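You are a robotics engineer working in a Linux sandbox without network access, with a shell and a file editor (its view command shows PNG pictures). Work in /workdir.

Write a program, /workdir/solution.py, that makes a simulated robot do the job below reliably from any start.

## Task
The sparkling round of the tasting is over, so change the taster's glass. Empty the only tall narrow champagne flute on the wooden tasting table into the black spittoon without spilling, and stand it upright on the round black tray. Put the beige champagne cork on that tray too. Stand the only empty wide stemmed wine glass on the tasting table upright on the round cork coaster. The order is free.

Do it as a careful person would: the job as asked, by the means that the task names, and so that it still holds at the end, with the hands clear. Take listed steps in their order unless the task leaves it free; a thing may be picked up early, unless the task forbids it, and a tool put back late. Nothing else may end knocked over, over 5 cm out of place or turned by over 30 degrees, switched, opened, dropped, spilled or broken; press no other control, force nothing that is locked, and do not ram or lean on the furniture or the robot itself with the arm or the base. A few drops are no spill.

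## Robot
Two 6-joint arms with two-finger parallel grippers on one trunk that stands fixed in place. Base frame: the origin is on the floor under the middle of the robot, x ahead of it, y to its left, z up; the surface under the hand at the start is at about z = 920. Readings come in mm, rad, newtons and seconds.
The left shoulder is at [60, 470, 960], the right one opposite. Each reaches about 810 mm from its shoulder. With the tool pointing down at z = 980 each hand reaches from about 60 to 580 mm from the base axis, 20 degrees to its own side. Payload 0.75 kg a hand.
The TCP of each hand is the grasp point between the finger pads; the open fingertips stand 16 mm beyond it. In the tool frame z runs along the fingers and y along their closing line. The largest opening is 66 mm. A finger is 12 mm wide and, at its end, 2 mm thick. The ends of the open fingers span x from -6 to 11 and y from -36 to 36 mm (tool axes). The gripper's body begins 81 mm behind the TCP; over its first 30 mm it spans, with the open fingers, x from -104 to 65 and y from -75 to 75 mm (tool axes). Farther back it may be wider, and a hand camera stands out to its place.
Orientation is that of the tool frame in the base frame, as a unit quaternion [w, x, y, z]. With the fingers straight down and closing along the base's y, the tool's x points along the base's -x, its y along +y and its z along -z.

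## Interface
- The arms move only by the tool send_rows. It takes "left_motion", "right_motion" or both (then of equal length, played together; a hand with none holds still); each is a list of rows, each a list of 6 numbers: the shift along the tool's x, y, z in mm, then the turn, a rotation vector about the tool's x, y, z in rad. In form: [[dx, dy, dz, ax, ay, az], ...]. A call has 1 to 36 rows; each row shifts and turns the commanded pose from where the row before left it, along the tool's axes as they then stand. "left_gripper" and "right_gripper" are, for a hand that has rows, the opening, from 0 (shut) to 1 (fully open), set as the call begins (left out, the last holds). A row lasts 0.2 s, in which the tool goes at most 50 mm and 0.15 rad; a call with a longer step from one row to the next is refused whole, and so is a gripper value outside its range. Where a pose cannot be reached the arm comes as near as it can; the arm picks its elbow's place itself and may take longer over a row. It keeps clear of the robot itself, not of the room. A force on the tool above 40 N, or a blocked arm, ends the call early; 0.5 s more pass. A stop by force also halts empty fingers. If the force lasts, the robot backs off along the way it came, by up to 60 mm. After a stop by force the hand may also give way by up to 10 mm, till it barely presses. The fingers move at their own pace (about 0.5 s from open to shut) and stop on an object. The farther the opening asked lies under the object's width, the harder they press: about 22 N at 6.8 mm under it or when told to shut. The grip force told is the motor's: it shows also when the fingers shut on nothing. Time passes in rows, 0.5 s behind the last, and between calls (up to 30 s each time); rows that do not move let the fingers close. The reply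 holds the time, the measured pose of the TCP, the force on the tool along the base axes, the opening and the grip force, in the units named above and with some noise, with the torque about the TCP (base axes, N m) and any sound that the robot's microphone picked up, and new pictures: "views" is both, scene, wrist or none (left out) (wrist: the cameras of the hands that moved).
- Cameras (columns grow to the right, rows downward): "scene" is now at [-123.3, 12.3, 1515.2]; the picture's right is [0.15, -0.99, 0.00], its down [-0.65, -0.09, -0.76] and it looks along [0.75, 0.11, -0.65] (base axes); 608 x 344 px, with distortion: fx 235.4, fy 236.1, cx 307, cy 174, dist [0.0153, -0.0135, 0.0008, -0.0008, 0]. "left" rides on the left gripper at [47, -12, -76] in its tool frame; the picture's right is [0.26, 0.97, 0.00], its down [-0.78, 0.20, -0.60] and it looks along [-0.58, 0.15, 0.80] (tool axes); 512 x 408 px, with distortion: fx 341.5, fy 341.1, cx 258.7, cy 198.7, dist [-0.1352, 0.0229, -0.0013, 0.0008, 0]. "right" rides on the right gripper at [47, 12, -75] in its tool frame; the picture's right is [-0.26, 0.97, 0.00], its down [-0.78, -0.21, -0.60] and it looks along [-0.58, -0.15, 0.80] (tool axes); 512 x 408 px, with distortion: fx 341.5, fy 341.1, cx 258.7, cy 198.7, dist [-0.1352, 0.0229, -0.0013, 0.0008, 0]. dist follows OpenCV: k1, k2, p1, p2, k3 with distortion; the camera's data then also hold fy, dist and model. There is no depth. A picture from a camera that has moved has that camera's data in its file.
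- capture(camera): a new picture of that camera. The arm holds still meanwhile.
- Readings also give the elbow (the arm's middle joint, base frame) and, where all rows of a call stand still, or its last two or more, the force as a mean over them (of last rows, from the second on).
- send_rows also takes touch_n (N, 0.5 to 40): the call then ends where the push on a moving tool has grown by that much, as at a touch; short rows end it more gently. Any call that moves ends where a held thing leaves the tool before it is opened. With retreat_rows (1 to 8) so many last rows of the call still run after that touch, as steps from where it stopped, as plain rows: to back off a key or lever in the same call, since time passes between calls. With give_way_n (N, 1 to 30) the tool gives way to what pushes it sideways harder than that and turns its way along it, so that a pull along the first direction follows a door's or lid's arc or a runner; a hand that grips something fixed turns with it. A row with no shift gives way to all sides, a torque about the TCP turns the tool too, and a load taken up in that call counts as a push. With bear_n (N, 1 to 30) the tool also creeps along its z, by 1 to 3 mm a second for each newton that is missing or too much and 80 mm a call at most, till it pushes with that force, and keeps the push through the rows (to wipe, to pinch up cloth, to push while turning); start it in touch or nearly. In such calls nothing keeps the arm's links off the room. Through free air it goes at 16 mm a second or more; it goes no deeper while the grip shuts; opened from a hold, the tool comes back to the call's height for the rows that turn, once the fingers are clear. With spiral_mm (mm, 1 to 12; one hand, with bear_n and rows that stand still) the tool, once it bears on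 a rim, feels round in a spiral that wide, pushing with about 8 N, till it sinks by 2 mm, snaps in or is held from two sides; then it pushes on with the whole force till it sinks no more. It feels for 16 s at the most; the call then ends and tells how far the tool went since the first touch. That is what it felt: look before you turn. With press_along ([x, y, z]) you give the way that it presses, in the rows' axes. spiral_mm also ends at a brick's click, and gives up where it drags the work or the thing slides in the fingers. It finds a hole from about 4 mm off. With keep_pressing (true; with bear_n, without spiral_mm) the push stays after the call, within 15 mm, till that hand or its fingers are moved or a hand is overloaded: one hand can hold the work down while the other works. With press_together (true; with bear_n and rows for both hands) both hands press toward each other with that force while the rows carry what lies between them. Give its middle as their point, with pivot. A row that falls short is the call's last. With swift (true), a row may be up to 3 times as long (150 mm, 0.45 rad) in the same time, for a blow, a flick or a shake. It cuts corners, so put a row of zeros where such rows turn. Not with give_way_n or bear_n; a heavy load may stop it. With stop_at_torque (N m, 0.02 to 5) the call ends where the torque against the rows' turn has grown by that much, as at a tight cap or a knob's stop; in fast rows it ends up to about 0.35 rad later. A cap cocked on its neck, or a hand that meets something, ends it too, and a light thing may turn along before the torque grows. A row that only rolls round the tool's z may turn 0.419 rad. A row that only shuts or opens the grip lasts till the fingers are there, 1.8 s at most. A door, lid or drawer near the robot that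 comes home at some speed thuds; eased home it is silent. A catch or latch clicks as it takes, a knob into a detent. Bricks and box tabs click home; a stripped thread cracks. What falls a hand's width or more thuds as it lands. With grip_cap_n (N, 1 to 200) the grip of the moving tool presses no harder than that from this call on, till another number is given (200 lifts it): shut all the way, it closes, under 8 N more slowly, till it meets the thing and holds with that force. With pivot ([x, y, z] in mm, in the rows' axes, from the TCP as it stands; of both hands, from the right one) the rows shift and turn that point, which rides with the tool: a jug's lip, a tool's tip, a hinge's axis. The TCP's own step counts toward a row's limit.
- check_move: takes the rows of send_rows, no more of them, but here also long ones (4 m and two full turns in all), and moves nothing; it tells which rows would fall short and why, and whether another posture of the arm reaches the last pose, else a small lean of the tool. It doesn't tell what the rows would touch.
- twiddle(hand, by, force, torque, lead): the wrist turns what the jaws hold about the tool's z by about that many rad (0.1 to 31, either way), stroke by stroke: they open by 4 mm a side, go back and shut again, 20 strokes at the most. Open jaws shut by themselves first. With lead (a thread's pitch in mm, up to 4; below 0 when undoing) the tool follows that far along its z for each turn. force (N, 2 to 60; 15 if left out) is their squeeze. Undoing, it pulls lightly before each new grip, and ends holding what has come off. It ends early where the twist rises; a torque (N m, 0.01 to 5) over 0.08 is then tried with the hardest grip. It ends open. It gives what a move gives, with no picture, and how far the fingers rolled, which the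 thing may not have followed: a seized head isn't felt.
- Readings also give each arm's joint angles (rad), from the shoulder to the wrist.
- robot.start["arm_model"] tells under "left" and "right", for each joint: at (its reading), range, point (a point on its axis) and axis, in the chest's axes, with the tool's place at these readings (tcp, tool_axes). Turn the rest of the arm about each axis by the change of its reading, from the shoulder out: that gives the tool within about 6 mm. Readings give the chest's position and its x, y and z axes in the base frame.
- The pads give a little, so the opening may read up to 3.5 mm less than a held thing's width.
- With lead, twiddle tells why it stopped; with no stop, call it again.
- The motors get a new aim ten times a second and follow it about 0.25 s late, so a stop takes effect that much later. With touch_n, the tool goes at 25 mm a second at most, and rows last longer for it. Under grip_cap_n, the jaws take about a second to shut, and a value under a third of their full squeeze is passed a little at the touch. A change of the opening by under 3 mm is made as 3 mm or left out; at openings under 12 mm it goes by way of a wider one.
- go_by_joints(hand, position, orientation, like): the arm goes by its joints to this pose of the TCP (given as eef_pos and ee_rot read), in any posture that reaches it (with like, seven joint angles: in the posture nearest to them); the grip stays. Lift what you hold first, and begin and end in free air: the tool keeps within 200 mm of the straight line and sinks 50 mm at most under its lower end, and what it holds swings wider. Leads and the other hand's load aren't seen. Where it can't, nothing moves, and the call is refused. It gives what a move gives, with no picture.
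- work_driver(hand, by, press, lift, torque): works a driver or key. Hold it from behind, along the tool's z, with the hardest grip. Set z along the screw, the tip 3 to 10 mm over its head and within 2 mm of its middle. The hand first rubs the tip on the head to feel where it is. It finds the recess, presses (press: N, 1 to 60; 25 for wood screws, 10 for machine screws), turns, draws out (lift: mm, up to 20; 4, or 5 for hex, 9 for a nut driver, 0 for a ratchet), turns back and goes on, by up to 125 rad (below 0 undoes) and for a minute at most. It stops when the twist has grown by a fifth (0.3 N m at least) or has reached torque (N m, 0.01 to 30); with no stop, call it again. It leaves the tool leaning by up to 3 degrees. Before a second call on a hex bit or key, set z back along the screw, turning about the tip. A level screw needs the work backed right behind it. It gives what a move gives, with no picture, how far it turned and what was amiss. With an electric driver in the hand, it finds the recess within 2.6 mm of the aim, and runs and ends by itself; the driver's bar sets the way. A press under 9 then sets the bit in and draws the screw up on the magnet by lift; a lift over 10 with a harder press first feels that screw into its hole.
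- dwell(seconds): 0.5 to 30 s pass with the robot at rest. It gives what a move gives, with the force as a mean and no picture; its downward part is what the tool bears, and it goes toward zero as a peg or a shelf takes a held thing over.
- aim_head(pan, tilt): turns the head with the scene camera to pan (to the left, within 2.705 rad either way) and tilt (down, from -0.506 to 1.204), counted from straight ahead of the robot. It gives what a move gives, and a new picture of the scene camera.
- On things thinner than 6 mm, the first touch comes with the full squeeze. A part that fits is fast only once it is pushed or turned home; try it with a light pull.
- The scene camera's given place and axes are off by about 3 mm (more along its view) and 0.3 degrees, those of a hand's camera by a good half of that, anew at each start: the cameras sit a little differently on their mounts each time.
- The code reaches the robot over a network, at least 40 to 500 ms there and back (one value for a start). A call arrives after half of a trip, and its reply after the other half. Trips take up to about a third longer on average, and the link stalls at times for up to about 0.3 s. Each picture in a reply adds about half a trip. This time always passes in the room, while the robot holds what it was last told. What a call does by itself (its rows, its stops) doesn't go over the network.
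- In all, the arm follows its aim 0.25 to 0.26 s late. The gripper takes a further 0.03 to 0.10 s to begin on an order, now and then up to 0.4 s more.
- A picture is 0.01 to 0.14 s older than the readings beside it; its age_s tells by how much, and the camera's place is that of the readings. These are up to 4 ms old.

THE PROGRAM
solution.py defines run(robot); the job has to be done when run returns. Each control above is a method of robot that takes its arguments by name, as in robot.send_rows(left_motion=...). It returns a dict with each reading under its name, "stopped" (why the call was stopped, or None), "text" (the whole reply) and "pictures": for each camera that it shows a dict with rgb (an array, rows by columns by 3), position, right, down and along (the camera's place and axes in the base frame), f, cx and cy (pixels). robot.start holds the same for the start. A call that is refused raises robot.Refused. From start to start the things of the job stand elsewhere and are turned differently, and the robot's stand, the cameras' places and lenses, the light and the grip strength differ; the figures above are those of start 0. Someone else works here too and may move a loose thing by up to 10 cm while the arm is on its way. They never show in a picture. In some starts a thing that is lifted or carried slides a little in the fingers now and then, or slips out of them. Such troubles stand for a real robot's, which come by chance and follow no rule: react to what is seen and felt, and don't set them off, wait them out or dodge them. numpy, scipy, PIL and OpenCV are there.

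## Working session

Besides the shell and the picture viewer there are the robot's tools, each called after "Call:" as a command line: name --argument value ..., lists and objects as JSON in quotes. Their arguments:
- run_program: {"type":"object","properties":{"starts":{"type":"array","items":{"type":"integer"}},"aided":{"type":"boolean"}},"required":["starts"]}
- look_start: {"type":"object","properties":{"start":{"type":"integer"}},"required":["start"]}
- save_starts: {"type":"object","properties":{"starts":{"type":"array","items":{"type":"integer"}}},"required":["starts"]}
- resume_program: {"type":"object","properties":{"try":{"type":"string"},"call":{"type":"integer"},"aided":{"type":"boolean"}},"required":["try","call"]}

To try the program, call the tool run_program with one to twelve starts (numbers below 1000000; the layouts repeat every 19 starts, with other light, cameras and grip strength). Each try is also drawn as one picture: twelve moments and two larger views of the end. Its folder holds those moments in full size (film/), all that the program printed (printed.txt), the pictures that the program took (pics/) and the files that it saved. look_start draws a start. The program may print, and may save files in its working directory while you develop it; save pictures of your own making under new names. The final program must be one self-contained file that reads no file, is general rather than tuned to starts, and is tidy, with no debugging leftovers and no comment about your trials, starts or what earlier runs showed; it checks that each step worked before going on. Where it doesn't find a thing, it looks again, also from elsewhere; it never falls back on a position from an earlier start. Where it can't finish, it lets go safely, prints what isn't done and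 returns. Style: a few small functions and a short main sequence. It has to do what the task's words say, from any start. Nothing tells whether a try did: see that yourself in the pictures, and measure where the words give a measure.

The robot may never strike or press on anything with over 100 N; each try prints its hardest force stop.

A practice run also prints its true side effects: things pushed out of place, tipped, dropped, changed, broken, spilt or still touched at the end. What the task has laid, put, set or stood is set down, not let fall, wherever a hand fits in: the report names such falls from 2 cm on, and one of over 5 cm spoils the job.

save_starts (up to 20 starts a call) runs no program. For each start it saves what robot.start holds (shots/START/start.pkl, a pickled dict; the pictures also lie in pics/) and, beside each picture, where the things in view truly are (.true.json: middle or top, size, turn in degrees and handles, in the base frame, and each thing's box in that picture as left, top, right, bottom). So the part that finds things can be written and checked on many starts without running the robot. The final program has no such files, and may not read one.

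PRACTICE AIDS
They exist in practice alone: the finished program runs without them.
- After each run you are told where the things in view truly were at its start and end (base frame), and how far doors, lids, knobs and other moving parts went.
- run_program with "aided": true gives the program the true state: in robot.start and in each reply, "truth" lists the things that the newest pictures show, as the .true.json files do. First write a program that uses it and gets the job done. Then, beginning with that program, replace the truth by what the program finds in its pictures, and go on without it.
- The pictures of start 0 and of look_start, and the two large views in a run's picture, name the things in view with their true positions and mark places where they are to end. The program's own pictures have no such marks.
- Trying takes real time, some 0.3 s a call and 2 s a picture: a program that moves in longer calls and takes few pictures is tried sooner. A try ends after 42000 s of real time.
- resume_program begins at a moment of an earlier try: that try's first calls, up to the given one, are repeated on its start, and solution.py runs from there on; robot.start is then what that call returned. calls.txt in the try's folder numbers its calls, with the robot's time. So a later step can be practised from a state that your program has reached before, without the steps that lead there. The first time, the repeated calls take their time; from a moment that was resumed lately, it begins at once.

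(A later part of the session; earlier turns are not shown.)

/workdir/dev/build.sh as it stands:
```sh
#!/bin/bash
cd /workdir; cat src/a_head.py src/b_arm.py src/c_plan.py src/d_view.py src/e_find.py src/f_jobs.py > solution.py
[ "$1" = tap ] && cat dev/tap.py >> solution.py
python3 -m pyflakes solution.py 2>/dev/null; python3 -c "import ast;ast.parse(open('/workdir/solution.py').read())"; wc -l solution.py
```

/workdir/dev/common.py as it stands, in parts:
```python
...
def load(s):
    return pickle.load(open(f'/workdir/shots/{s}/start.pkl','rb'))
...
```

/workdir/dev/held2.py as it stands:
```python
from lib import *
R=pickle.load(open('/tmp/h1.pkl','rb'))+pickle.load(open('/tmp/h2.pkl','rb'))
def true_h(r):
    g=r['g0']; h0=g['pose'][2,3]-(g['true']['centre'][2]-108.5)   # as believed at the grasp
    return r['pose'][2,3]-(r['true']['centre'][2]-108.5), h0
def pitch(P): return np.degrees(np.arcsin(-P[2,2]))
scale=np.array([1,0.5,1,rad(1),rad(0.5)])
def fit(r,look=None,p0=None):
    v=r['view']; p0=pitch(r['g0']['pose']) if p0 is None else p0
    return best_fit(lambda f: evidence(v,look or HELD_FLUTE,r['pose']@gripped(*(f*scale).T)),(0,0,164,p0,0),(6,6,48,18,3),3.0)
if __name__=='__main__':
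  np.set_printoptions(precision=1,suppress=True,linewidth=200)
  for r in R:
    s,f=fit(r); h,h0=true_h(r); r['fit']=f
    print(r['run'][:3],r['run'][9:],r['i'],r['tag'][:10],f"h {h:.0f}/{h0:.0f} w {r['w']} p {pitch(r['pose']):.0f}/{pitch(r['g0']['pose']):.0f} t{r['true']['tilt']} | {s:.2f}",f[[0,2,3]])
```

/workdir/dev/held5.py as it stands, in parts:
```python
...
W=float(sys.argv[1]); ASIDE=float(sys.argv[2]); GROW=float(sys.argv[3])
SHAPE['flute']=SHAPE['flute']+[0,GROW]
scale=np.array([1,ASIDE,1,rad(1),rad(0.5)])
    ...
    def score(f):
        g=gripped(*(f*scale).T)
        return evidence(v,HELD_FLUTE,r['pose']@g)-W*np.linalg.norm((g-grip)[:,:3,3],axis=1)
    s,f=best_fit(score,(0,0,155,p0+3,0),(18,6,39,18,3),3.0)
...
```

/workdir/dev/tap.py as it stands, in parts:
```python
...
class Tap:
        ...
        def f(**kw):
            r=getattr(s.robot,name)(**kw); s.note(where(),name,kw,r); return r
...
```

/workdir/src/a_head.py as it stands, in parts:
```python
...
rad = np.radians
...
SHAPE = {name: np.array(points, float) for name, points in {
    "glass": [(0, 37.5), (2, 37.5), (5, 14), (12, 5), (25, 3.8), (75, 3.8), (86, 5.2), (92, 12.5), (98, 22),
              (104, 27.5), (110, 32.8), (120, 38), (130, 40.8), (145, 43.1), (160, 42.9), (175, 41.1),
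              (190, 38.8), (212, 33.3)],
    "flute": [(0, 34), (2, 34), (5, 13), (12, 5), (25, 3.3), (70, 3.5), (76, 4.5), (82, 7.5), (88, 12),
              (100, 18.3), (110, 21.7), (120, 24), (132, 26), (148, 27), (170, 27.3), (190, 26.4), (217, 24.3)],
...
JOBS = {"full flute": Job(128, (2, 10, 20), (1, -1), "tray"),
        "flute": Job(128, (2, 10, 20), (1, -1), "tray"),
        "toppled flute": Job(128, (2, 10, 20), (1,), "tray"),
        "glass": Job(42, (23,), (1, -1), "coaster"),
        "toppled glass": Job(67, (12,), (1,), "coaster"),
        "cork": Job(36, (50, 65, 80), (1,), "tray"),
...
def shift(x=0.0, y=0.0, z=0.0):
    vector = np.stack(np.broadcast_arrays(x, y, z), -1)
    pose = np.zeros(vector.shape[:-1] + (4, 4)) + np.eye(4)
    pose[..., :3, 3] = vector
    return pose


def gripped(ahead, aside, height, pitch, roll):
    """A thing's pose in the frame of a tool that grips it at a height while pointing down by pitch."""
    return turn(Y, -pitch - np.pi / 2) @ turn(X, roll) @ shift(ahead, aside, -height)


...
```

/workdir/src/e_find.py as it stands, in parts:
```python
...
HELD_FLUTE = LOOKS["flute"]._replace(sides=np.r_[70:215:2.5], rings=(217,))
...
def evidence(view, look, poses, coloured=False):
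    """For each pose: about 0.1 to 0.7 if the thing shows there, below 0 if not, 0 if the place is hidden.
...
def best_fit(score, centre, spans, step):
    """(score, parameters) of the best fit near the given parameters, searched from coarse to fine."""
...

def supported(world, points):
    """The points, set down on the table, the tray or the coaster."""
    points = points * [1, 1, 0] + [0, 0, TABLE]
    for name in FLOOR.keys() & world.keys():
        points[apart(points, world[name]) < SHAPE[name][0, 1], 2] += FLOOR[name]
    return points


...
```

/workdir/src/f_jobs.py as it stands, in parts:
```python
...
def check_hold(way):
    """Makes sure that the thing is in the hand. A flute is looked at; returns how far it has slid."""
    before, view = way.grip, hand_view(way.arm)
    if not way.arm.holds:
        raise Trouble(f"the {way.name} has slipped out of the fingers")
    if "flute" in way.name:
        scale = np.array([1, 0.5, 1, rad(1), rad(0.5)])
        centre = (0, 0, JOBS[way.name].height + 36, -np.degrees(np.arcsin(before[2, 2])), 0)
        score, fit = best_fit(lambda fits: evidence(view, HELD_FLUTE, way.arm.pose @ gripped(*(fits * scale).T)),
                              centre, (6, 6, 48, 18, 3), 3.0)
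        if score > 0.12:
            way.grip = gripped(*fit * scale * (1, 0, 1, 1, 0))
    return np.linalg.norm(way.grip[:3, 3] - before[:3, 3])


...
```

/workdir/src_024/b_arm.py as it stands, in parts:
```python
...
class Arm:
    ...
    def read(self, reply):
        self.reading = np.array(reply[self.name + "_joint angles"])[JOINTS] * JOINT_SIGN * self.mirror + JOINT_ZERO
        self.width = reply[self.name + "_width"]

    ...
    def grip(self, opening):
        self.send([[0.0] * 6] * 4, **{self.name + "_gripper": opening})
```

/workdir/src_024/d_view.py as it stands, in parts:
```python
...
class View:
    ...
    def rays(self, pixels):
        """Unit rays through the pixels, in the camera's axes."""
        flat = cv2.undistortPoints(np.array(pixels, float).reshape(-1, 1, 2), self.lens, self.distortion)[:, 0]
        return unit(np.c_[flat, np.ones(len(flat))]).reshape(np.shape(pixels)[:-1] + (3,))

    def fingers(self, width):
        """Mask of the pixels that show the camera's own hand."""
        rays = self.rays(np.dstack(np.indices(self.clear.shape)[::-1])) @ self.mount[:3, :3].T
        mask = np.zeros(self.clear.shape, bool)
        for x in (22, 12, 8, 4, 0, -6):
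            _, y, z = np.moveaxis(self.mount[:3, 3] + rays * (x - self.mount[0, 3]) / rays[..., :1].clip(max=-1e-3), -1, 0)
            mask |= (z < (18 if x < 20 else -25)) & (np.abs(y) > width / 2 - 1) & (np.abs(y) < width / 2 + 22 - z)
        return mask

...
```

```bash
cd /workdir/dev; python3 - <<'E'
s=open('held5.py').read()
s=s.replace("SHAPE['flute']=","HELD_FLUTE=HELD_FLUTE._replace(rings=(217,)*int(sys.argv[4]))\nSHAPE['flute']=")
s=s.replace("W*np.linalg.norm((g-grip)[:,:3,3],axis=1)","W*np.abs(f[:,0])")
open('held5.py','w').write(s)
E
export OMP_NUM_THREADS=1; (python3 held5.py 0.0 0.5 0.7 1 > /tmp/o1.txt & python3 held5.py 0.0 0.5 0.7 3 > /tmp/o2.txt; wait); cat /tmp/o1.txt /tmp/o2.txt
```

```text
['0.0', '0.5', '0.7', '1'] score 0.246 mean ahead,h,p [-0.1 -3.8 -2.5] sd [4.2 3.1 1.9]
  019_start8 58 0.197 [ -6.4   2.2 151.6  14.    3.8] eh 0 ep -3.0 d 32
  019_start9 60 0.258 [ -0.8  -1.5 119.8  -2.8   1.5] eh -3 ep -4.9 d 16
  019_start9 79 0.179 [  0.4  -1.1 117.1  -0.1   1.1] eh 3 ep -2.2 d 7
  021_start8 62 0.262 [  3.4   2.6 125.8   0.6   1.9] eh 4 ep -1.5 d 3
  021_start8 82 0.237 [  0.4   2.2 115.6   0.2   1.9] eh 2 ep -1.9 d 9
  023_start18 60 0.232 [ -1.9  -1.1 147.1   0.   -0.4] eh -10 ep -1.9 d 21
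  023_start4 114 0.207 [ -9.    3.4 131.   -1.3   4.1] eh -3 ep -3.4 d 19
  025_start207 67 0.133 [ -6.4  -1.9 128.   -3.9  -0.4] eh -5 ep -6.4 d 9
  026_start13 125 0.237 [ -2.6  -2.6 128.4  13.2  -3.4] eh -6 ep -4.1 d 20
  026_start6 58 0.265 [  0.4   1.1 114.5  -1.8   1.1] eh -8 ep -4.1 d 17
  026_start6 75 0.275 [  0.8   1.1 117.5  -3.3   1.1] eh -2 ep -5.6 d 7
  026_start7 75 0.219 [ -4.5  -1.9 116.4  -2.9  -4.1] eh -4 ep -5.2 d 16
  026_start7 84 0.07 [  6.4  -6.8 158.4  26.    1.5] eh 8 ep 23.6 d 89
  026_start7 208 0.253 [ 10.5   4.9 134.   15.3   1.5] eh -0 ep 5.2 d 21
  026_start7 212 0.235 [ 17.6   8.2 134.4  19.4   3. ] eh -0 ep 9.4 d 17
  026_start7 214 0.234 [ 13.5   8.6 125.8   3.6  -0.4] eh -9 ep -6.4 d 40
  029_start18 63 0.288 [  1.1   0.  122.8  -1.7   1.5] eh -13 ep -3.4 d 5
  029_start18 79 0.208 [ -2.2   0.8 122.8  -5.1   5.6] eh -11 ep -6.8 d 11
  029_start204 60 0.241 [ -0.4  -3.8 116.8  -2.1  -0.4] eh -9 ep -4.1 d 16
  029_start207 128 0.165 [ 14.6  -1.1 147.1  -1.2  -4.5] eh -8 ep -3.4 d 20
  029_start207 131 0.155 [ 16.5  -0.8 154.2   2.5  -4.5] eh 3 ep 0.4 d 13
['0.0', '0.5', '0.7', '3'] score 0.202 mean ahead,h,p [ 0.1  0.4 -1.7] sd [ 4.3 15.7  2.9]
  017_start0 72 0.171 [ -1.9  -4.9 123.5   6.2   0.4] eh -6 ep -4.1 d 6
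  017_start102 56 0.205 [  1.1  -0.4 125.4   0.5   0.8] eh -8 ep -1.9 d 6
  017_start102 58 0.218 [  1.5  -1.1 128.4   1.2   0.8] eh -6 ep -1.1 d 4
  017_start102 71 0.181 [ -3.    0.4 123.5   0.1  -1.9] eh -10 ep -2.2 d 9
  017_start108 122 0.274 [  1.5   0.8 125.4  -1.8   1.1] eh -8 ep -3.0 d 8
  017_start108 125 0.281 [  1.9  -0.8 126.9  -1.1  -0.4] eh -6 ep -2.3 d 3
  017_start108 141 0.239 [  3.   -0.8 126.5  -0.3  -0.8] eh -6 ep -1.5 d 3
  018_start10 76 0.164 [ -0.4  -1.5 189.1   4.4  -3.4] eh 61 ep 2.2 d 61
  018_start10 80 0.191 [  0.8   1.1 187.6   8.1   3. ] eh 59 ep 6.0 d 14
  018_start10 95 0.157 [ -0.8   1.1 122.8  -2.   -0.4] eh -7 ep -4.1 d 71
  018_start15 55 0.165 [  1.5  -1.5 183.9  11.6   0.4] eh 55 ep 9.0 d 60
  018_start15 57 0.202 [  1.1  -0.4 124.6   0.7   0. ] eh -3 ep -1.9 d 66
  018_start2 118 0.194 [  3.4  -0.8 179.   12.9   1.9] eh 49 ep 10.9 d 65
  018_start2 131 0.167 [ -2.6  -0.8 122.8  -2.1  -2.2] eh -8 ep -4.1 d 72
  019_start8 58 0.178 [ -5.2   2.6 153.1  14.7   1.5] eh 2 ep -2.2 d 35
  019_start9 60 0.22 [ -0.8  -1.5 119.8  -2.8   1.5] eh -3 ep -4.9 d 16
  019_start9 63 0.201 [ -1.1  -0.4 117.9  -3.9   4.5] eh -5 ep -6.0 d 3
  019_start9 79 0.132 [  0.4  -1.1 117.1  -0.1   1.1] eh 3 ep -2.2 d 9
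  021_start10 60 0.157 [ -2.6  -1.1 191.8   4.8  -4.5] eh 62 ep 2.6 d 64
  021_start10 64 0.189 [  0.4   0.8 186.9   9.7   0.8] eh 57 ep 7.5 d 20
  021_start10 81 0.156 [ -1.9   1.9 123.1  -1.5  -0.8] eh -5 ep -3.8 d 71
  021_start2 132 0.197 [  2.6   0.8 123.9  -0.1   1.9] eh -6 ep -2.2 d 1
  021_start2 150 0.174 [ -1.9  -1.1 123.9  -1.6  -1.5] eh -6 ep -3.7 d 8
  021_start5 129 0.198 [  0.4  -3.4 124.6   0.3   0.4] eh -7 ep -1.5 d 6
  021_start5 147 0.195 [ -1.5  -2.6 122.4  -0.1   0. ] eh -6 ep -1.9 d 5
  022_start13 167 0.287 [  0.   -2.2 119.   -2.7   1.5] eh -7 ep -4.9 d 9
  022_start13 183 0.252 [  0.   -3.4 117.5  -1.9   3. ] eh -6 ep -4.1 d 2
  022_start16 64 0.161 [  2.6  -4.1 185.4  12.1  -2.6] eh 57 ep 10.1 d 63
  022_start16 68 0.173 [ -3.   -5.2 189.1   2.4  -3. ] eh 59 ep 0.4 d 38
  022_start16 88 0.155 [ -1.5  -2.6 122.4  -1.    0.4] eh -7 ep -3.0 d 67
  023_start18 60 0.212 [ -0.8  -0.8 146.4   1.2   0.8] eh -10 ep -0.8 d 19
  023_start18 63 0.197 [  1.1  -3.4 146.    3.   -1.9] eh -10 ep 1.1 d 7
  023_start18 82 0.154 [  5.2   4.9 143.    4.5   4.5] eh -13 ep 2.6 d 8
  023_start4 114 0.154 [ -9.    3.4 131.   -1.3   4.1] eh -3 ep -3.4 d 19
  023_start4 118 0.207 [ -9.8   2.6 131.   -2.8   4.9] eh -4 ep -4.9 d 4
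  025_start207 63 0.147 [ -3.4  -2.6 129.1   1.   -0.4] eh -5 ep -1.5 d 9
  025_start207 67 0.089 [ -4.5  -1.9 146.4   1.    0.8] eh 13 ep -1.5 d 17
  025_start207 85 0.114 [-11.2  -1.1 129.1   0.6  -1.5] eh -7 ep -1.9 d 19
  025_start207 87 0.125 [-10.9  -2.2 132.1   1.3  -1.5] eh -3 ep -1.1 d 4
  026_start13 125 0.183 [ -2.6  -2.6 128.4  13.2  -3.4] eh -6 ep -4.1 d 20
  026_start13 128 0.174 [ -1.5  -3.8 128.4  13.2  -3.4] eh -8 ep -4.1 d 1
  026_start13 183 0.276 [  0.4  -3.4 115.6  -0.2   0.4] eh -5 ep -2.6 d 14
  026_start13 185 0.247 [  0.4  -2.2 114.1  -0.2   2.2] eh -6 ep -2.6 d 2
  026_start6 58 0.246 [ -0.4   1.5 114.9  -2.5   1.1] eh -7 ep -4.9 d 18
  026_start6 75 0.245 [  0.8   1.1 117.5  -3.3   1.1] eh -2 ep -5.6 d 7
  026_start6 139 0.176 [  2.6  -0.4 122.8   3.3  -3.4] eh 1 ep 1.5 d 11
  026_start7 75 0.17 [ -2.6   0.  118.2  -1.4  -2.6] eh -2 ep -3.8 d 16
  026_start7 84 0.056 [ 19.9   7.9 194.8   7.2   2.6] eh 45 ep 4.9 d 88
  026_start7 208 0.211 [  8.6   5.6 131.8  13.    2.2] eh -3 ep 3.0 d 14
  026_start7 212 0.195 [ 13.9   8.6 129.9  15.3   3.8] eh -5 ep 5.2 d 11
  026_start7 214 0.175 [ 15.4   5.2 121.2   6.3  -4.5] eh -13 ep -3.8 d 19
  029_start13 59 0.221 [ -2.6  -1.5 128.   -2.6   3. ] eh -5 ep -4.9 d 16
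  029_start13 61 0.268 [ -4.1  -2.6 123.5  -0.8   2.2] eh -6 ep -3.0 d 5
  029_start13 78 0.219 [ -3.4  -3.8 117.9  -0.    3.8] eh -6 ep -2.2 d 6
  029_start18 61 0.223 [  7.9   2.6 123.1   3.2   3.8] eh -12 ep 1.5 d 10
  029_start18 63 0.238 [  1.1   0.  122.8  -1.7   1.5] eh -13 ep -3.4 d 17
  029_start18 79 0.162 [ -1.5  -1.1 114.9  -5.5   4.5] eh -19 ep -7.1 d 13
  029_start204 60 0.201 [ -0.4  -3.8 116.8  -2.1  -0.4] eh -9 ep -4.1 d 16
  029_start207 128 0.142 [ 20.6   3.8 157.2   7.8   1.1] eh 2 ep 5.6 d 43
  029_start207 131 0.146 [ 16.9  -0.8 154.2   2.5  -4.5] eh 3 ep 0.4 d 18
```

```bash
cd /workdir/dev; python3 - <<'E'
s=open('held5.py').read()
s=s.replace("W*np.abs(f[:,0])","W*np.abs(f[:,[0,1,4]]*[1,float(sys.argv[5]),float(sys.argv[5])]).sum(1)")
open('held5.py','w').write(s)
E
export OMP_NUM_THREADS=1; (python3 held5.py 0.001 0.5 0 1 0 > /tmp/o1.txt & python3 held5.py 0.001 0.5 0 1 1 > /tmp/o2.txt; wait); cat /tmp/o1.txt /tmp/o2.txt
```

```text
['0.001', '0.5', '0', '1', '0'] score 0.241 mean ahead,h,p [-2.2 -2.8 -2.9] sd [3.9 3.1 1.3]
  019_start8 58 0.19 [ -8.2   2.6 152.4  14.7   3. ] eh 1 ep -2.2 d 33
  019_start9 79 0.178 [ -3.4   0.  118.2  -2.    1.5] eh 4 ep -4.1 d 7
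  021_start10 60 0.215 [ -3.8   0.4 120.9  -2.3  -1.1] eh -9 ep -4.5 d 17
  021_start8 62 0.266 [  0.4   3.4 126.5  -0.5   1.9] eh 5 ep -2.6 d 8
  021_start8 65 0.288 [ -1.9   1.5 124.2  -1.7  -0.8] eh 4 ep -3.8 d 5
  023_start18 60 0.236 [ -3.    0.  146.8   0.    1.5] eh -10 ep -1.9 d 21
  023_start18 82 0.173 [  0.8  -4.9 143.8   3.   -1.1] eh -12 ep 1.1 d 13
  023_start4 114 0.195 [-11.6   0.4 132.1  -2.4   1.5] eh -2 ep -4.5 d 24
  025_start207 63 0.184 [ -6.4  -3.4 129.9  -0.5  -0.4] eh -4 ep -3.0 d 15
  025_start207 67 0.127 [ -8.6  -2.6 129.1  -4.7  -0.4] eh -4 ep -7.1 d 12
  025_start207 85 0.137 [-13.9  -2.6 129.1  -0.5  -2.6] eh -7 ep -3.0 d 4
  026_start13 125 0.234 [ -2.2  -1.9 132.5  16.2  -2.6] eh -2 ep -1.1 d 28
  026_start7 75 0.221 [ -5.6  -2.6 118.2  -2.5  -4.5] eh -2 ep -4.9 d 15
  026_start7 84 0.065 [  1.1  -8.6 151.6  24.8   3.4] eh 2 ep 22.5 d 78
  026_start7 212 0.226 [  9.8   8.2 131.   13.8   2.6] eh -3 ep 3.8 d 18
  026_start7 214 0.219 [ 12.4   6.  122.4   5.1  -4.1] eh -12 ep -4.9 d 18
  029_start18 61 0.235 [ -1.5   1.9 126.1  -2.1   3. ] eh -9 ep -3.8 d 12
  029_start18 79 0.213 [ -3.    1.1 125.8  -4.3   5.6] eh -8 ep -6.0 d 11
  029_start207 128 0.151 [ 13.1  -1.5 150.1  -0.5  -4.5] eh -5 ep -2.6 d 23
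  029_start207 131 0.14 [ 12.8  -1.5 150.5  -0.5  -4.9] eh -0 ep -2.6 d 1
['0.001', '0.5', '0', '1', '1'] score 0.238 mean ahead,h,p [-2.4 -2.8 -2.9] sd [3.7 3.  1.1]
  019_start8 58 0.185 [ -8.2   2.6 152.4  14.7   3. ] eh 1 ep -2.2 d 33
  019_start9 79 0.176 [ -3.4   0.  118.2  -2.    1.5] eh 4 ep -4.1 d 7
  021_start10 60 0.213 [ -3.8   0.4 120.9  -2.3  -1.1] eh -9 ep -4.5 d 17
  021_start8 62 0.261 [  0.4   3.4 126.5  -0.5   1.9] eh 5 ep -2.6 d 8
  021_start8 65 0.286 [ -1.9   1.5 124.2  -1.7  -0.8] eh 4 ep -3.8 d 5
  023_start18 60 0.234 [ -3.    0.  146.8   0.    1.5] eh -10 ep -1.9 d 21
  023_start4 114 0.193 [-11.6   0.4 132.1  -2.4   1.5] eh -2 ep -4.5 d 24
  025_start207 63 0.181 [ -6.4  -3.  129.9  -0.5   0. ] eh -4 ep -3.0 d 15
  025_start207 67 0.124 [ -8.6  -2.6 129.1  -4.7  -0.4] eh -4 ep -7.1 d 12
  025_start207 85 0.132 [-13.9  -2.6 129.1  -0.5  -2.6] eh -7 ep -3.0 d 4
  026_start13 125 0.229 [ -2.2  -1.9 132.5  16.2  -2.6] eh -2 ep -1.1 d 28
  026_start7 75 0.214 [ -5.6  -2.6 118.2  -2.5  -4.5] eh -2 ep -4.9 d 15
  026_start7 84 0.055 [  3.   -7.5 155.   25.2   1.9] eh 5 ep 22.9 d 82
  026_start7 214 0.209 [ 12.4   6.  122.4   5.1  -4.1] eh -12 ep -4.9 d 14
  029_start18 79 0.206 [ -3.    1.1 125.8  -4.3   5.6] eh -8 ep -6.0 d 11
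  029_start207 128 0.145 [ 13.1  -1.5 150.1  -0.5  -4.5] eh -5 ep -2.6 d 23
  029_start207 131 0.134 [ 12.8  -1.5 150.5  -0.5  -4.9] eh -0 ep -2.6 d 1
```

```bash
cd /workdir/dev; cat > held6.py <<'E'
from held2 import *
np.set_printoptions(precision=1,suppress=True,linewidth=200)
def rel(P,t):
    d=np.array(t['centre'])-P[:3,3]; f=P[:3,2]*[1,1,0]; f/=np.linalg.norm(f); return np.array([d@f,d@P[:3,1],d[2]])
O=pickle.load(open('/tmp/o_0.001_0.5_0_1_1.pkl','rb'))
G=[(r,o) for r,o in zip(R,O) if o[2]>0.2 and o[6]<14 and r['true']['tilt']<=2 and abs(o[3][3]-pitch(r['g0']['pose']))<6]
print(len(G),'true ahead',np.mean([rel(r['pose'],r['true'])[0] for r,o in G]),np.std([rel(r['pose'],r['true'])[0] for r,o in G]),'fit',np.mean([o[3][0] for r,o in G]),'corr',np.corrcoef([rel(r['pose'],r['true'])[0] for r,o in G],[o[3][0] for r,o in G])[0,1])
base=SHAPE['flute'].copy()
H=np.r_[76:217:8]; D=np.arange(-2,3.1,0.25)
for bias in ((0,0,0,0,0),(4.5,0,2.8,2.9,0),(2.5,0,2.8,2.9,0)):
  M=np.zeros((len(H),len(D))); Mr=np.zeros((9,len(D)))
  for r,o in G:
    P=(r['pose']@gripped(*((o[3]+bias)*scale)))[None]
    for j,d in enumerate(D):
        SHAPE['flute']=base+[0,d]
        for i,h in enumerate(H): M[i,j]+=evidence(r['view'],HELD_FLUTE._replace(sides=np.r_[h-3:h+4:2.],rings=(1e-9,)*0 or ()),P)[0]
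        for i,dz in enumerate(np.arange(-8,9,2)): Mr[i,j]+=evidence(r['view'],HELD_FLUTE._replace(sides=np.r_[:0],rings=(217,)),P@shift(z=dz))[0]
  SHAPE['flute']=base
  print(bias); print(' '.join(f"{h}:{D[m.argmax()]:+.2f}({m.max()/len(G):.2f})" for h,m in zip(H,M)))
  i,j=np.unravel_index(Mr.argmax(),Mr.shape); print('rim dz',np.arange(-8,9,2)[i],'dr',D[j],Mr.max()/len(G))
E
time python3 held6.py
```

```text
56 true ahead 2.5123775986961796 4.764617666360555 fit -1.8415178571428572 corr 0.30109473445720036
(0, 0, 0, 0, 0)
76:+0.50(-0.00) 84:-0.25(0.03) 92:+0.00(0.18) 100:+0.25(0.18) 108:+0.25(0.03) 116:+2.00(0.00) 124:+2.75(0.00) 132:+0.00(0.01) 140:+0.00(0.12) 148:+0.00(0.38) 156:+0.00(0.47) 164:+0.00(0.32) 172:+0.00(0.19) 180:+0.00(0.28) 188:+0.00(0.27) 196:+0.00(0.39) 204:+0.00(0.28) 212:+0.00(0.23)
rim dz 0 dr -0.25 0.05705380922916017
(4.5, 0, 2.8, 2.9, 0)
76:-2.00(0.00) 84:-1.00(-0.02) 92:-0.50(0.09) 100:+0.00(0.15) 108:+0.50(0.10) 116:+1.25(0.00) 124:-0.50(0.00) 132:+1.00(-0.00) 140:+0.25(0.02) 148:+1.00(0.08) 156:+1.00(0.32) 164:+1.00(0.39) 172:+1.00(0.26) 180:+0.75(0.17) 188:+0.75(0.25) 196:+0.75(0.28) 204:+0.75(0.36) 212:+0.50(0.23)
rim dz 2 dr 0.0 0.05932656380750114
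(2.5, 0, 2.8, 2.9, 0)
76:-2.00(0.00) 84:-1.00(-0.02) 92:-1.50(0.10) 100:+0.00(0.16) 108:+0.50(0.10) 116:+0.75(0.00) 124:+0.75(0.00) 132:+0.50(-0.00) 140:+0.00(0.04) 148:+0.25(0.21) 156:+0.25(0.44) 164:+0.25(0.41) 172:+0.25(0.25) 180:+0.00(0.20) 188:-0.25(0.26) 196:-0.25(0.35) 204:-0.25(0.33) 212:-0.50(0.23)
rim dz -2 dr -0.5 0.05326818444224961
real	0m51.621s
user	0m51.310s
sys	0m0.468s
```

```bash
cd /workdir; python3 - <<'E'
s=open('src/f_jobs.py').read()
old=s[s.index('    if "flute" in way.name:\n        scale'):s.index('    return np.linalg.norm(way.grip[:3, 3] - before')]
s=s.replace(old,'    if "flute" in way.name:\n        way.grip = flute_in_hand(view, way.arm.pose, before)\n')
open('src/f_jobs.py','w').write(s)
s=open('src/e_find.py').read()
s=s.replace('''rings=(217,))
''','''rings=(217,))
HELD_CORRECTION = (4, 0, 3, 3, 0)  # up close the flute looks a little nearer, higher and leans away
''')
s=s.replace('''def supported(world''','''def flute_in_hand(view, tool, last):
    """The flute's pose in the tool frame as the hand's camera shows it; the last one if that is unclear."""
    scale = np.array([1, 0.5, 1, rad(1), rad(0.5)])

    def score(fits):
        off_centre = np.abs(fits[:, [0, 1, 4]]).sum(1)
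        return evidence(view, HELD_FLUTE, tool @ gripped(*(fits * scale).T)) - 0.001 * off_centre
    centre = (0, 0, JOBS["flute"].height + 36, -np.degrees(np.arcsin(last[2, 2])), 0)
    clearness, fit = best_fit(score, centre, (18, 6, 48, 18, 3), 3.0)
    return gripped(*(fit + HELD_CORRECTION) * scale * (1, 0, 1, 1, 0)) if clearness > 0.09 else last


def supported(world''')
open('src/e_find.py','w').write(s)
s=open('src/d_view.py').read()
old="            _, y, z = np.moveaxis(self.mount[:3, 3] + rays * (x - self.mount[0, 3]) / rays[..., :1].clip(max=-1e-3), -1, 0)\n"
assert old in s
s=s.replace(old,"            depth = (x - self.mount[0, 3]) / rays[..., :1].clip(max=-1e-3)\n            _, y, z = np.moveaxis(self.mount[:3, 3] + rays * depth, -1, 0)\n")
open('src/d_view.py','w').write(s)
E
dev/build.sh tap; awk 'length>120' src/*.py
cat > dev/held7.py <<'E'
from held2 import *
np.set_printoptions(precision=1,suppress=True,linewidth=200)
key=None; out=[]
part=int(sys.argv[1]); 
for r in (R[:60],R[60:])[part]:
    v=r['view']; p0=pitch(r['g0']['pose']); k=(r['run'],tuple(r['g0']['pose'][:3,3]))
    if k!=key: grip=gripped(2,0,128,rad(p0),0); key=k
    t=time.time(); new=flute_in_hand(v,r['pose'],grip); t=time.time()-t; d=np.linalg.norm((new-grip)[:3,3]); same=new is grip; grip=new
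    p=-np.degrees(np.arcsin(grip[2,2])); a,_,h=np.linalg.inv(grip)[:3,3]*[-1,1,1]
    pt=p0+(15 if (r['run'][:3],r['i']) in (('019',58),('019',61),('026',125),('026',128)) and r['run'][9:] in('8','13') else 0)
    out.append((a,h-true_h(r)[0],p-pt,d,t))
    if same or abs(p-pt)>2.5 or abs(h-true_h(r)[0])>7 or d>12: print(r['run'],r['i'],same,np.array(out[-1]))
print(np.mean(out,0),np.std(out,0))
E
cd dev; export OMP_NUM_THREADS=1; (python3 held7.py 0 > /tmp/o1.txt & python3 held7.py 1 > /tmp/o2.txt; wait); cat /tmp/o1.txt /tmp/o2.txt; sed -n 122,134p ../runs/029_start207/calls.txt | cut -c1-160
```

```text
1089 solution.py
018_start1 69 False [-2.   3.1  0.7 13.8  2.4]
018_start2 131 False [-0.5 -3.  -1.5 12.1  2.5]
019_start8 58 False [-4.2  4.2  0.7 42.6  2.7]
019_start9 79 False [ 0.6  7.4 -1.1  6.7  2.6]
021_start8 62 False [4.4 7.8 0.4 3.5 2.6]
022_start12 111 False [ 3.3 -0.2  2.6  7.5  2.5]
[1.8 0.5 0.2 4.7 2.5] [1.9 3.  1.  5.9 0.1]
023_start18 60 False [ 1.  -6.9  1.1 21.8  2.5]
023_start4 114 False [-7.6  1.4 -1.5 14.8  2.6]
025_start207 67 False [-4.6 -0.8 -4.1 11.8  2.8]
026_start13 125 False [ 1.8  1.2  1.9 39.   2.6]
026_start7 75 False [-1.6  0.6 -1.9 14.6  2.5]
026_start7 84 True [ -1.6 -28.9  -1.9   0.    2.5]
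026_start7 214 False [16.4 -9.2 -1.9 14.1  2.7]
029_start13 61 False [-2.4 -2.3 -0.8 12.4  2.5]
029_start207 128 False [17.1 -2.2  0.4 29.8  2.3]
[ 1.4 -0.5 -0.1  5.8  2.5] [4.8 4.7 1.2 6.6 0.1]
122 358.3 s send_rows
123 359.4 s send_rows
124 360.6 s send_rows
125 361.8 s send_rows
126 363.4 s send_rows
127 366.3 s send_rows
128 367.1 s send_rows
129 369.8 s send_rows
130 372.4 s send_rows
131 373.1 s send_rows
132 376.8 s send_rows
133 378.0 s send_rows
134 379.2 s send_rows
```

Call:
run_program --starts '[207,8,13]' --aided true

```text
start 207: the program ran to its end; ended at 696 s after 249 calls; force stops 0; side effects: none; picture: runs/030_start207/film.png
truly, at the start (base frame, mm): champagne flute middle [389.0, 155.0, 1028.0], turned -158.0 degrees; spittoon middle [584.0, 261.0, 1003.0], turned 4.0 degrees; round tray middle [469.0, -65.0, 932.0], turned -95.0 degrees; champagne cork middle [282.0, 150.0, 944.0], turned -52.0 degrees; white wine glass middle [419.0, 312.0, 1026.0], turned 161.0 degrees; coaster middle [285.0, 290.0, 923.0], turned -162.0 degrees; jar lid middle [519.0, 461.0, 981.0], turned -87.0 degrees; jar lid middle [523.0, 539.0, 981.0], turned -94.0 degrees; jar lid middle [521.0, 383.0, 981.0], turned -96.0 degrees; aroma jar middle [519.0, 461.0, 952.0], turned -87.0 degrees; aroma jar middle [523.0, 539.0, 952.0], turned -94.0 degrees; aroma jar middle [521.0, 383.0, 952.0], turned -96.0 degrees; jar lid middle [525.0, 617.0, 981.0], turned -92.0 degrees; aroma jar middle [525.0, 617.0, 952.0], turned -92.0 degrees; dark chocolate middle [518.0, -329.0, 933.0], turned -157.0 degrees; dark chocolate middle [548.0, -341.0, 933.0], turned -66.0 degrees
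truly, at the end (base frame, mm): champagne flute middle [505.0, 4.0, 1033.0], turned 180.0 degrees; spittoon middle [584.0, 261.0, 1003.0], turned 4.0 degrees; round tray middle [469.0, -65.0, 932.0], turned -95.0 degrees; champagne cork middle [458.0, -67.0, 948.0], turned -52.0 degrees; white wine glass middle [289.0, 290.0, 1032.0], turned 157.0 degrees; coaster middle [287.0, 288.0, 923.0], turned -163.0 degrees; jar lid middle [519.0, 461.0, 981.0], turned -87.0 degrees; jar lid middle [523.0, 539.0, 981.0], turned -94.0 degrees; jar lid middle [521.0, 383.0, 981.0], turned -96.0 degrees; aroma jar middle [519.0, 461.0, 952.0], turned -87.0 degrees; jar lid middle [525.0, 617.0, 981.0], turned -92.0 degrees; aroma jar middle [523.0, 539.0, 952.0], turned -94.0 degrees; aroma jar middle [521.0, 383.0, 952.0], turned -96.0 degrees; aroma jar middle [525.0, 617.0, 952.0], turned -92.0 degrees; jar lid middle [523.0, 695.0, 981.0], turned -101.0 degrees; dark chocolate middle [518.0, -329.0, 933.0], turned -157.0 degrees
truly, parts that move: right table drawer slides from 0 (shut) to 340 (open) mm: 0 at the start, 0 to 0 on the way, 0 at the end; left table drawer slides from 0 (shut) to 340 (open) mm: 0 at the start, 0 to 0 on the way, 0 at the end
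S48 j3 tray[-8. -1.] coaster[-8. -2.] spittoon[-9. -1.] full flute[-7. -1.] glass[-6. -1.] cork[-8.  0.] todo full flute glass cork
S110 j3 tray[-8. -2.] coaster[-7. -2.] spittoon[-9. -2.] full flute[-7. -2.] glass[-6. -2.] cork[-7. -3.] todo full flute glass
  H 125 full flute l [-9. -3.  4.] t 2 w 53.6 d 13
  H 140 flute l [-9. -2. -2.] t 4 w 51.3 d 6
S189 j3 tray[-9. -2.] coaster[-7. -3.] spittoon[-9. -2.] glass[-7. -2.] flute[-8.  3.] cork[-7. -3.] todo glass
  H 203 glass l [-7. -3.  4.] t 1 w 7.0 d 0
  H 205 glass l [-8. -3.  4.] t 0 w 7.0 d 0
S250 j3 tray[-8. -1.] coaster[-8. -1.] spittoon[-8. -1.] glass[-7. -2.] flute[-8.  3.] cork[-8. -3.] todo
Not done: nothing - not found: nothing
calls 250 cpu 212

start 8: the program ran to its end; ended at 751 s after 257 calls; force stops 0; side effects: none; picture: runs/030_start8/film.png
truly, at the start (base frame, mm): champagne flute middle [286.0, 46.0, 1028.0], turned 171.0 degrees; spittoon middle [561.0, 76.0, 1003.0], turned 79.0 degrees; round tray middle [505.0, -191.0, 932.0], turned 93.0 degrees; champagne cork middle [260.0, -105.0, 944.0], turned 5.0 degrees; white wine glass middle [408.0, 395.0, 1026.0], turned 58.0 degrees; coaster middle [397.0, 162.0, 923.0], turned -164.0 degrees; jar lid middle [564.0, 431.0, 981.0], turned -94.0 degrees; jar lid middle [566.0, 509.0, 981.0], turned -92.0 degrees; jar lid middle [560.0, 353.0, 981.0], turned -87.0 degrees; jar lid middle [564.0, 587.0, 981.0], turned -101.0 degrees; aroma jar middle [564.0, 431.0, 952.0], turned -94.0 degrees; aroma jar middle [566.0, 509.0, 952.0], turned -92.0 degrees; dark chocolate middle [559.0, -437.0, 933.0], turned -157.0 degrees; aroma jar middle [560.0, 353.0, 952.0], turned -87.0 degrees; dark chocolate middle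 [571.0, -407.0, 933.0], turned 109.0 degrees; aroma jar middle [564.0, 587.0, 952.0], turned -101.0 degrees
truly, at the end (base frame, mm): champagne flute middle [464.0, -185.0, 1032.0], turned 166.0 degrees; spittoon middle [561.0, 76.0, 1003.0], turned 79.0 degrees; round tray middle [505.0, -191.0, 932.0], turned 93.0 degrees; champagne cork middle [544.0, -193.0, 948.0], turned -9.0 degrees; white wine glass middle [407.0, 160.0, 1032.0], turned 29.0 degrees; coaster middle [397.0, 162.0, 923.0], turned -164.0 degrees; jar lid middle [566.0, 509.0, 981.0], turned -92.0 degrees; jar lid middle [564.0, 431.0, 981.0], turned -94.0 degrees; jar lid middle [564.0, 587.0, 981.0], turned -101.0 degrees; jar lid middle [560.0, 353.0, 981.0], turned -87.0 degrees; aroma jar middle [566.0, 509.0, 952.0], turned -92.0 degrees; aroma jar middle [564.0, 431.0, 952.0], turned -94.0 degrees; dark chocolate middle [559.0, -437.0, 933.0], turned -157.0 degrees; aroma jar middle [564.0, 587.0, 952.0], turned -101.0 degrees; dark chocolate middle [571.0, -407.0, 933.0], turned 109.0 degrees; aroma jar middle [560.0, 353.0, 952.0], turned -87.0 degrees
truly, parts that move: right table drawer slides from 0 (shut) to 340 (open) mm: 0 at the start, 0 to 0 on the way, 0 at the end; left table drawer slides from 0 (shut) to 340 (open) mm: 0 at the start, 0 to 0 on the way, 0 at the end
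S48 j4 coaster[13. -6.] glass[14. -4.] todo full flute glass cork
S113 j4 coaster[13. -6.] glass[13. -3.] todo full flute glass
  H 147 flute r [-0. -5. -2.] t 1 w 49.6 d 10
S195 j4 coaster[13. -6.] glass[14. -4.] todo glass
  H 209 glass l [ 9. -5.  1.] t 0 w 7.4 d 0
  H 211 glass l [ 8. -4.  1.] t 0 w 7.4 d 0
S258 j4 coaster[13. -5.] glass[14. -6.] todo
Not done: nothing - not found: nothing
calls 258 cpu 138

start 13: the program ran to its end; ended at 782 s after 255 calls; force stops 0; side effects: none; picture: runs/030_start13/film.png
truly, at the start (base frame, mm): champagne flute middle [321.0, -26.0, 1028.0], turned 11.0 degrees; spittoon middle [534.0, 53.0, 1003.0], turned 139.0 degrees; round tray middle [473.0, -241.0, 932.0], turned -90.0 degrees; champagne cork middle [288.0, -176.0, 944.0], turned 151.0 degrees; white wine glass middle [382.0, 249.0, 1026.0], turned 145.0 degrees; coaster middle [320.0, 97.0, 923.0], turned -162.0 degrees; jar lid middle [564.0, 514.0, 981.0], turned -101.0 degrees; jar lid middle [566.0, 436.0, 981.0], turned -92.0 degrees; jar lid middle [564.0, 358.0, 981.0], turned -94.0 degrees; aroma jar middle [564.0, 514.0, 952.0], turned -101.0 degrees; aroma jar middle [566.0, 436.0, 952.0], turned -92.0 degrees; dark chocolate middle [559.0, -510.0, 933.0], turned -157.0 degrees; dark chocolate middle [571.0, -480.0, 933.0], turned 109.0 degrees; aroma jar middle [564.0, 358.0, 952.0], turned -94.0 degrees; small dish middle [580.0, -501.0, 930.0], turned -90.0 degrees; jar lid middle [560.0, 280.0, 981.0], turned -87.0 degrees
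truly, at the end (base frame, mm): champagne flute middle [431.0, -234.0, 1033.0], turned 10.0 degrees; spittoon middle [534.0, 53.0, 1003.0], turned 140.0 degrees; round tray middle [473.0, -241.0, 932.0], turned -90.0 degrees; champagne cork middle [516.0, -238.0, 948.0], turned 155.0 degrees; white wine glass middle [331.0, 95.0, 1032.0], turned 132.0 degrees; coaster middle [321.0, 96.0, 923.0], turned -162.0 degrees; jar lid middle [564.0, 514.0, 981.0], turned -101.0 degrees; jar lid middle [566.0, 436.0, 981.0], turned -92.0 degrees; jar lid middle [564.0, 358.0, 981.0], turned -94.0 degrees; aroma jar middle [564.0, 514.0, 952.0], turned -101.0 degrees; aroma jar middle [566.0, 436.0, 952.0], turned -92.0 degrees; dark chocolate middle [559.0, -510.0, 933.0], turned -157.0 degrees; aroma jar middle [564.0, 358.0, 952.0], turned -94.0 degrees; jar lid middle [560.0, 280.0, 981.0], turned -87.0 degrees; dark chocolate middle [571.0, -480.0, 933.0], turned 109.0 degrees; small dish middle [580.0, -501.0, 930.0], turned -90.0 degrees
truly, parts that move: right table drawer slides from 0 (shut) to 340 (open) mm: 0 at the start, 0 to 0 on the way, 0 at the end; left table drawer slides from 0 (shut) to 340 (open) mm: 0 at the start, 0 to 0 on the way, 0 at the end
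S48 j5 tray[ 9. -2.] spittoon[ 7. -4.] full flute[8. 2.] glass[ 4. -3.] cork[ 8. -2.] todo full flute glass cork
  H 62 cork r [ 9. -5.  1.] t 1 w 28.1 d 0
  H 66 cork r [ 8. -4.  4.] t 3 w 28.1 d 0
S112 j5 tray[ 8. -3.] spittoon[ 7. -3.] full flute[9. 1.] cork[ 8. -2.] todo full flute glass
  H 126 full flute r [ 9. -6. -2.] t 2 w 50.8 d 2
  H 129 full flute r [ 9. -5. -2.] t 1 w 50.8 d 1
  H 148 flute r [ 8. -6.  0.] t 1 w 48.5 d 7
S194 j5 tray[10. -2.] spittoon[ 7. -4.] flute[11. -2.] cork[ 8. -2.] todo glass
S256 j5 tray[10. -3.] spittoon[ 7. -3.] glass[ 4. -5.] flute[11. -2.] cork[ 8. -2.] todo
Not done: nothing - not found: nothing
calls 256 cpu 138
```

```bash
cd /workdir; dev/build.sh; cp solution.py dev/solution_031.py; grep -n "pickle\|truth\|open(" solution.py
```

```text
1036 solution.py
```

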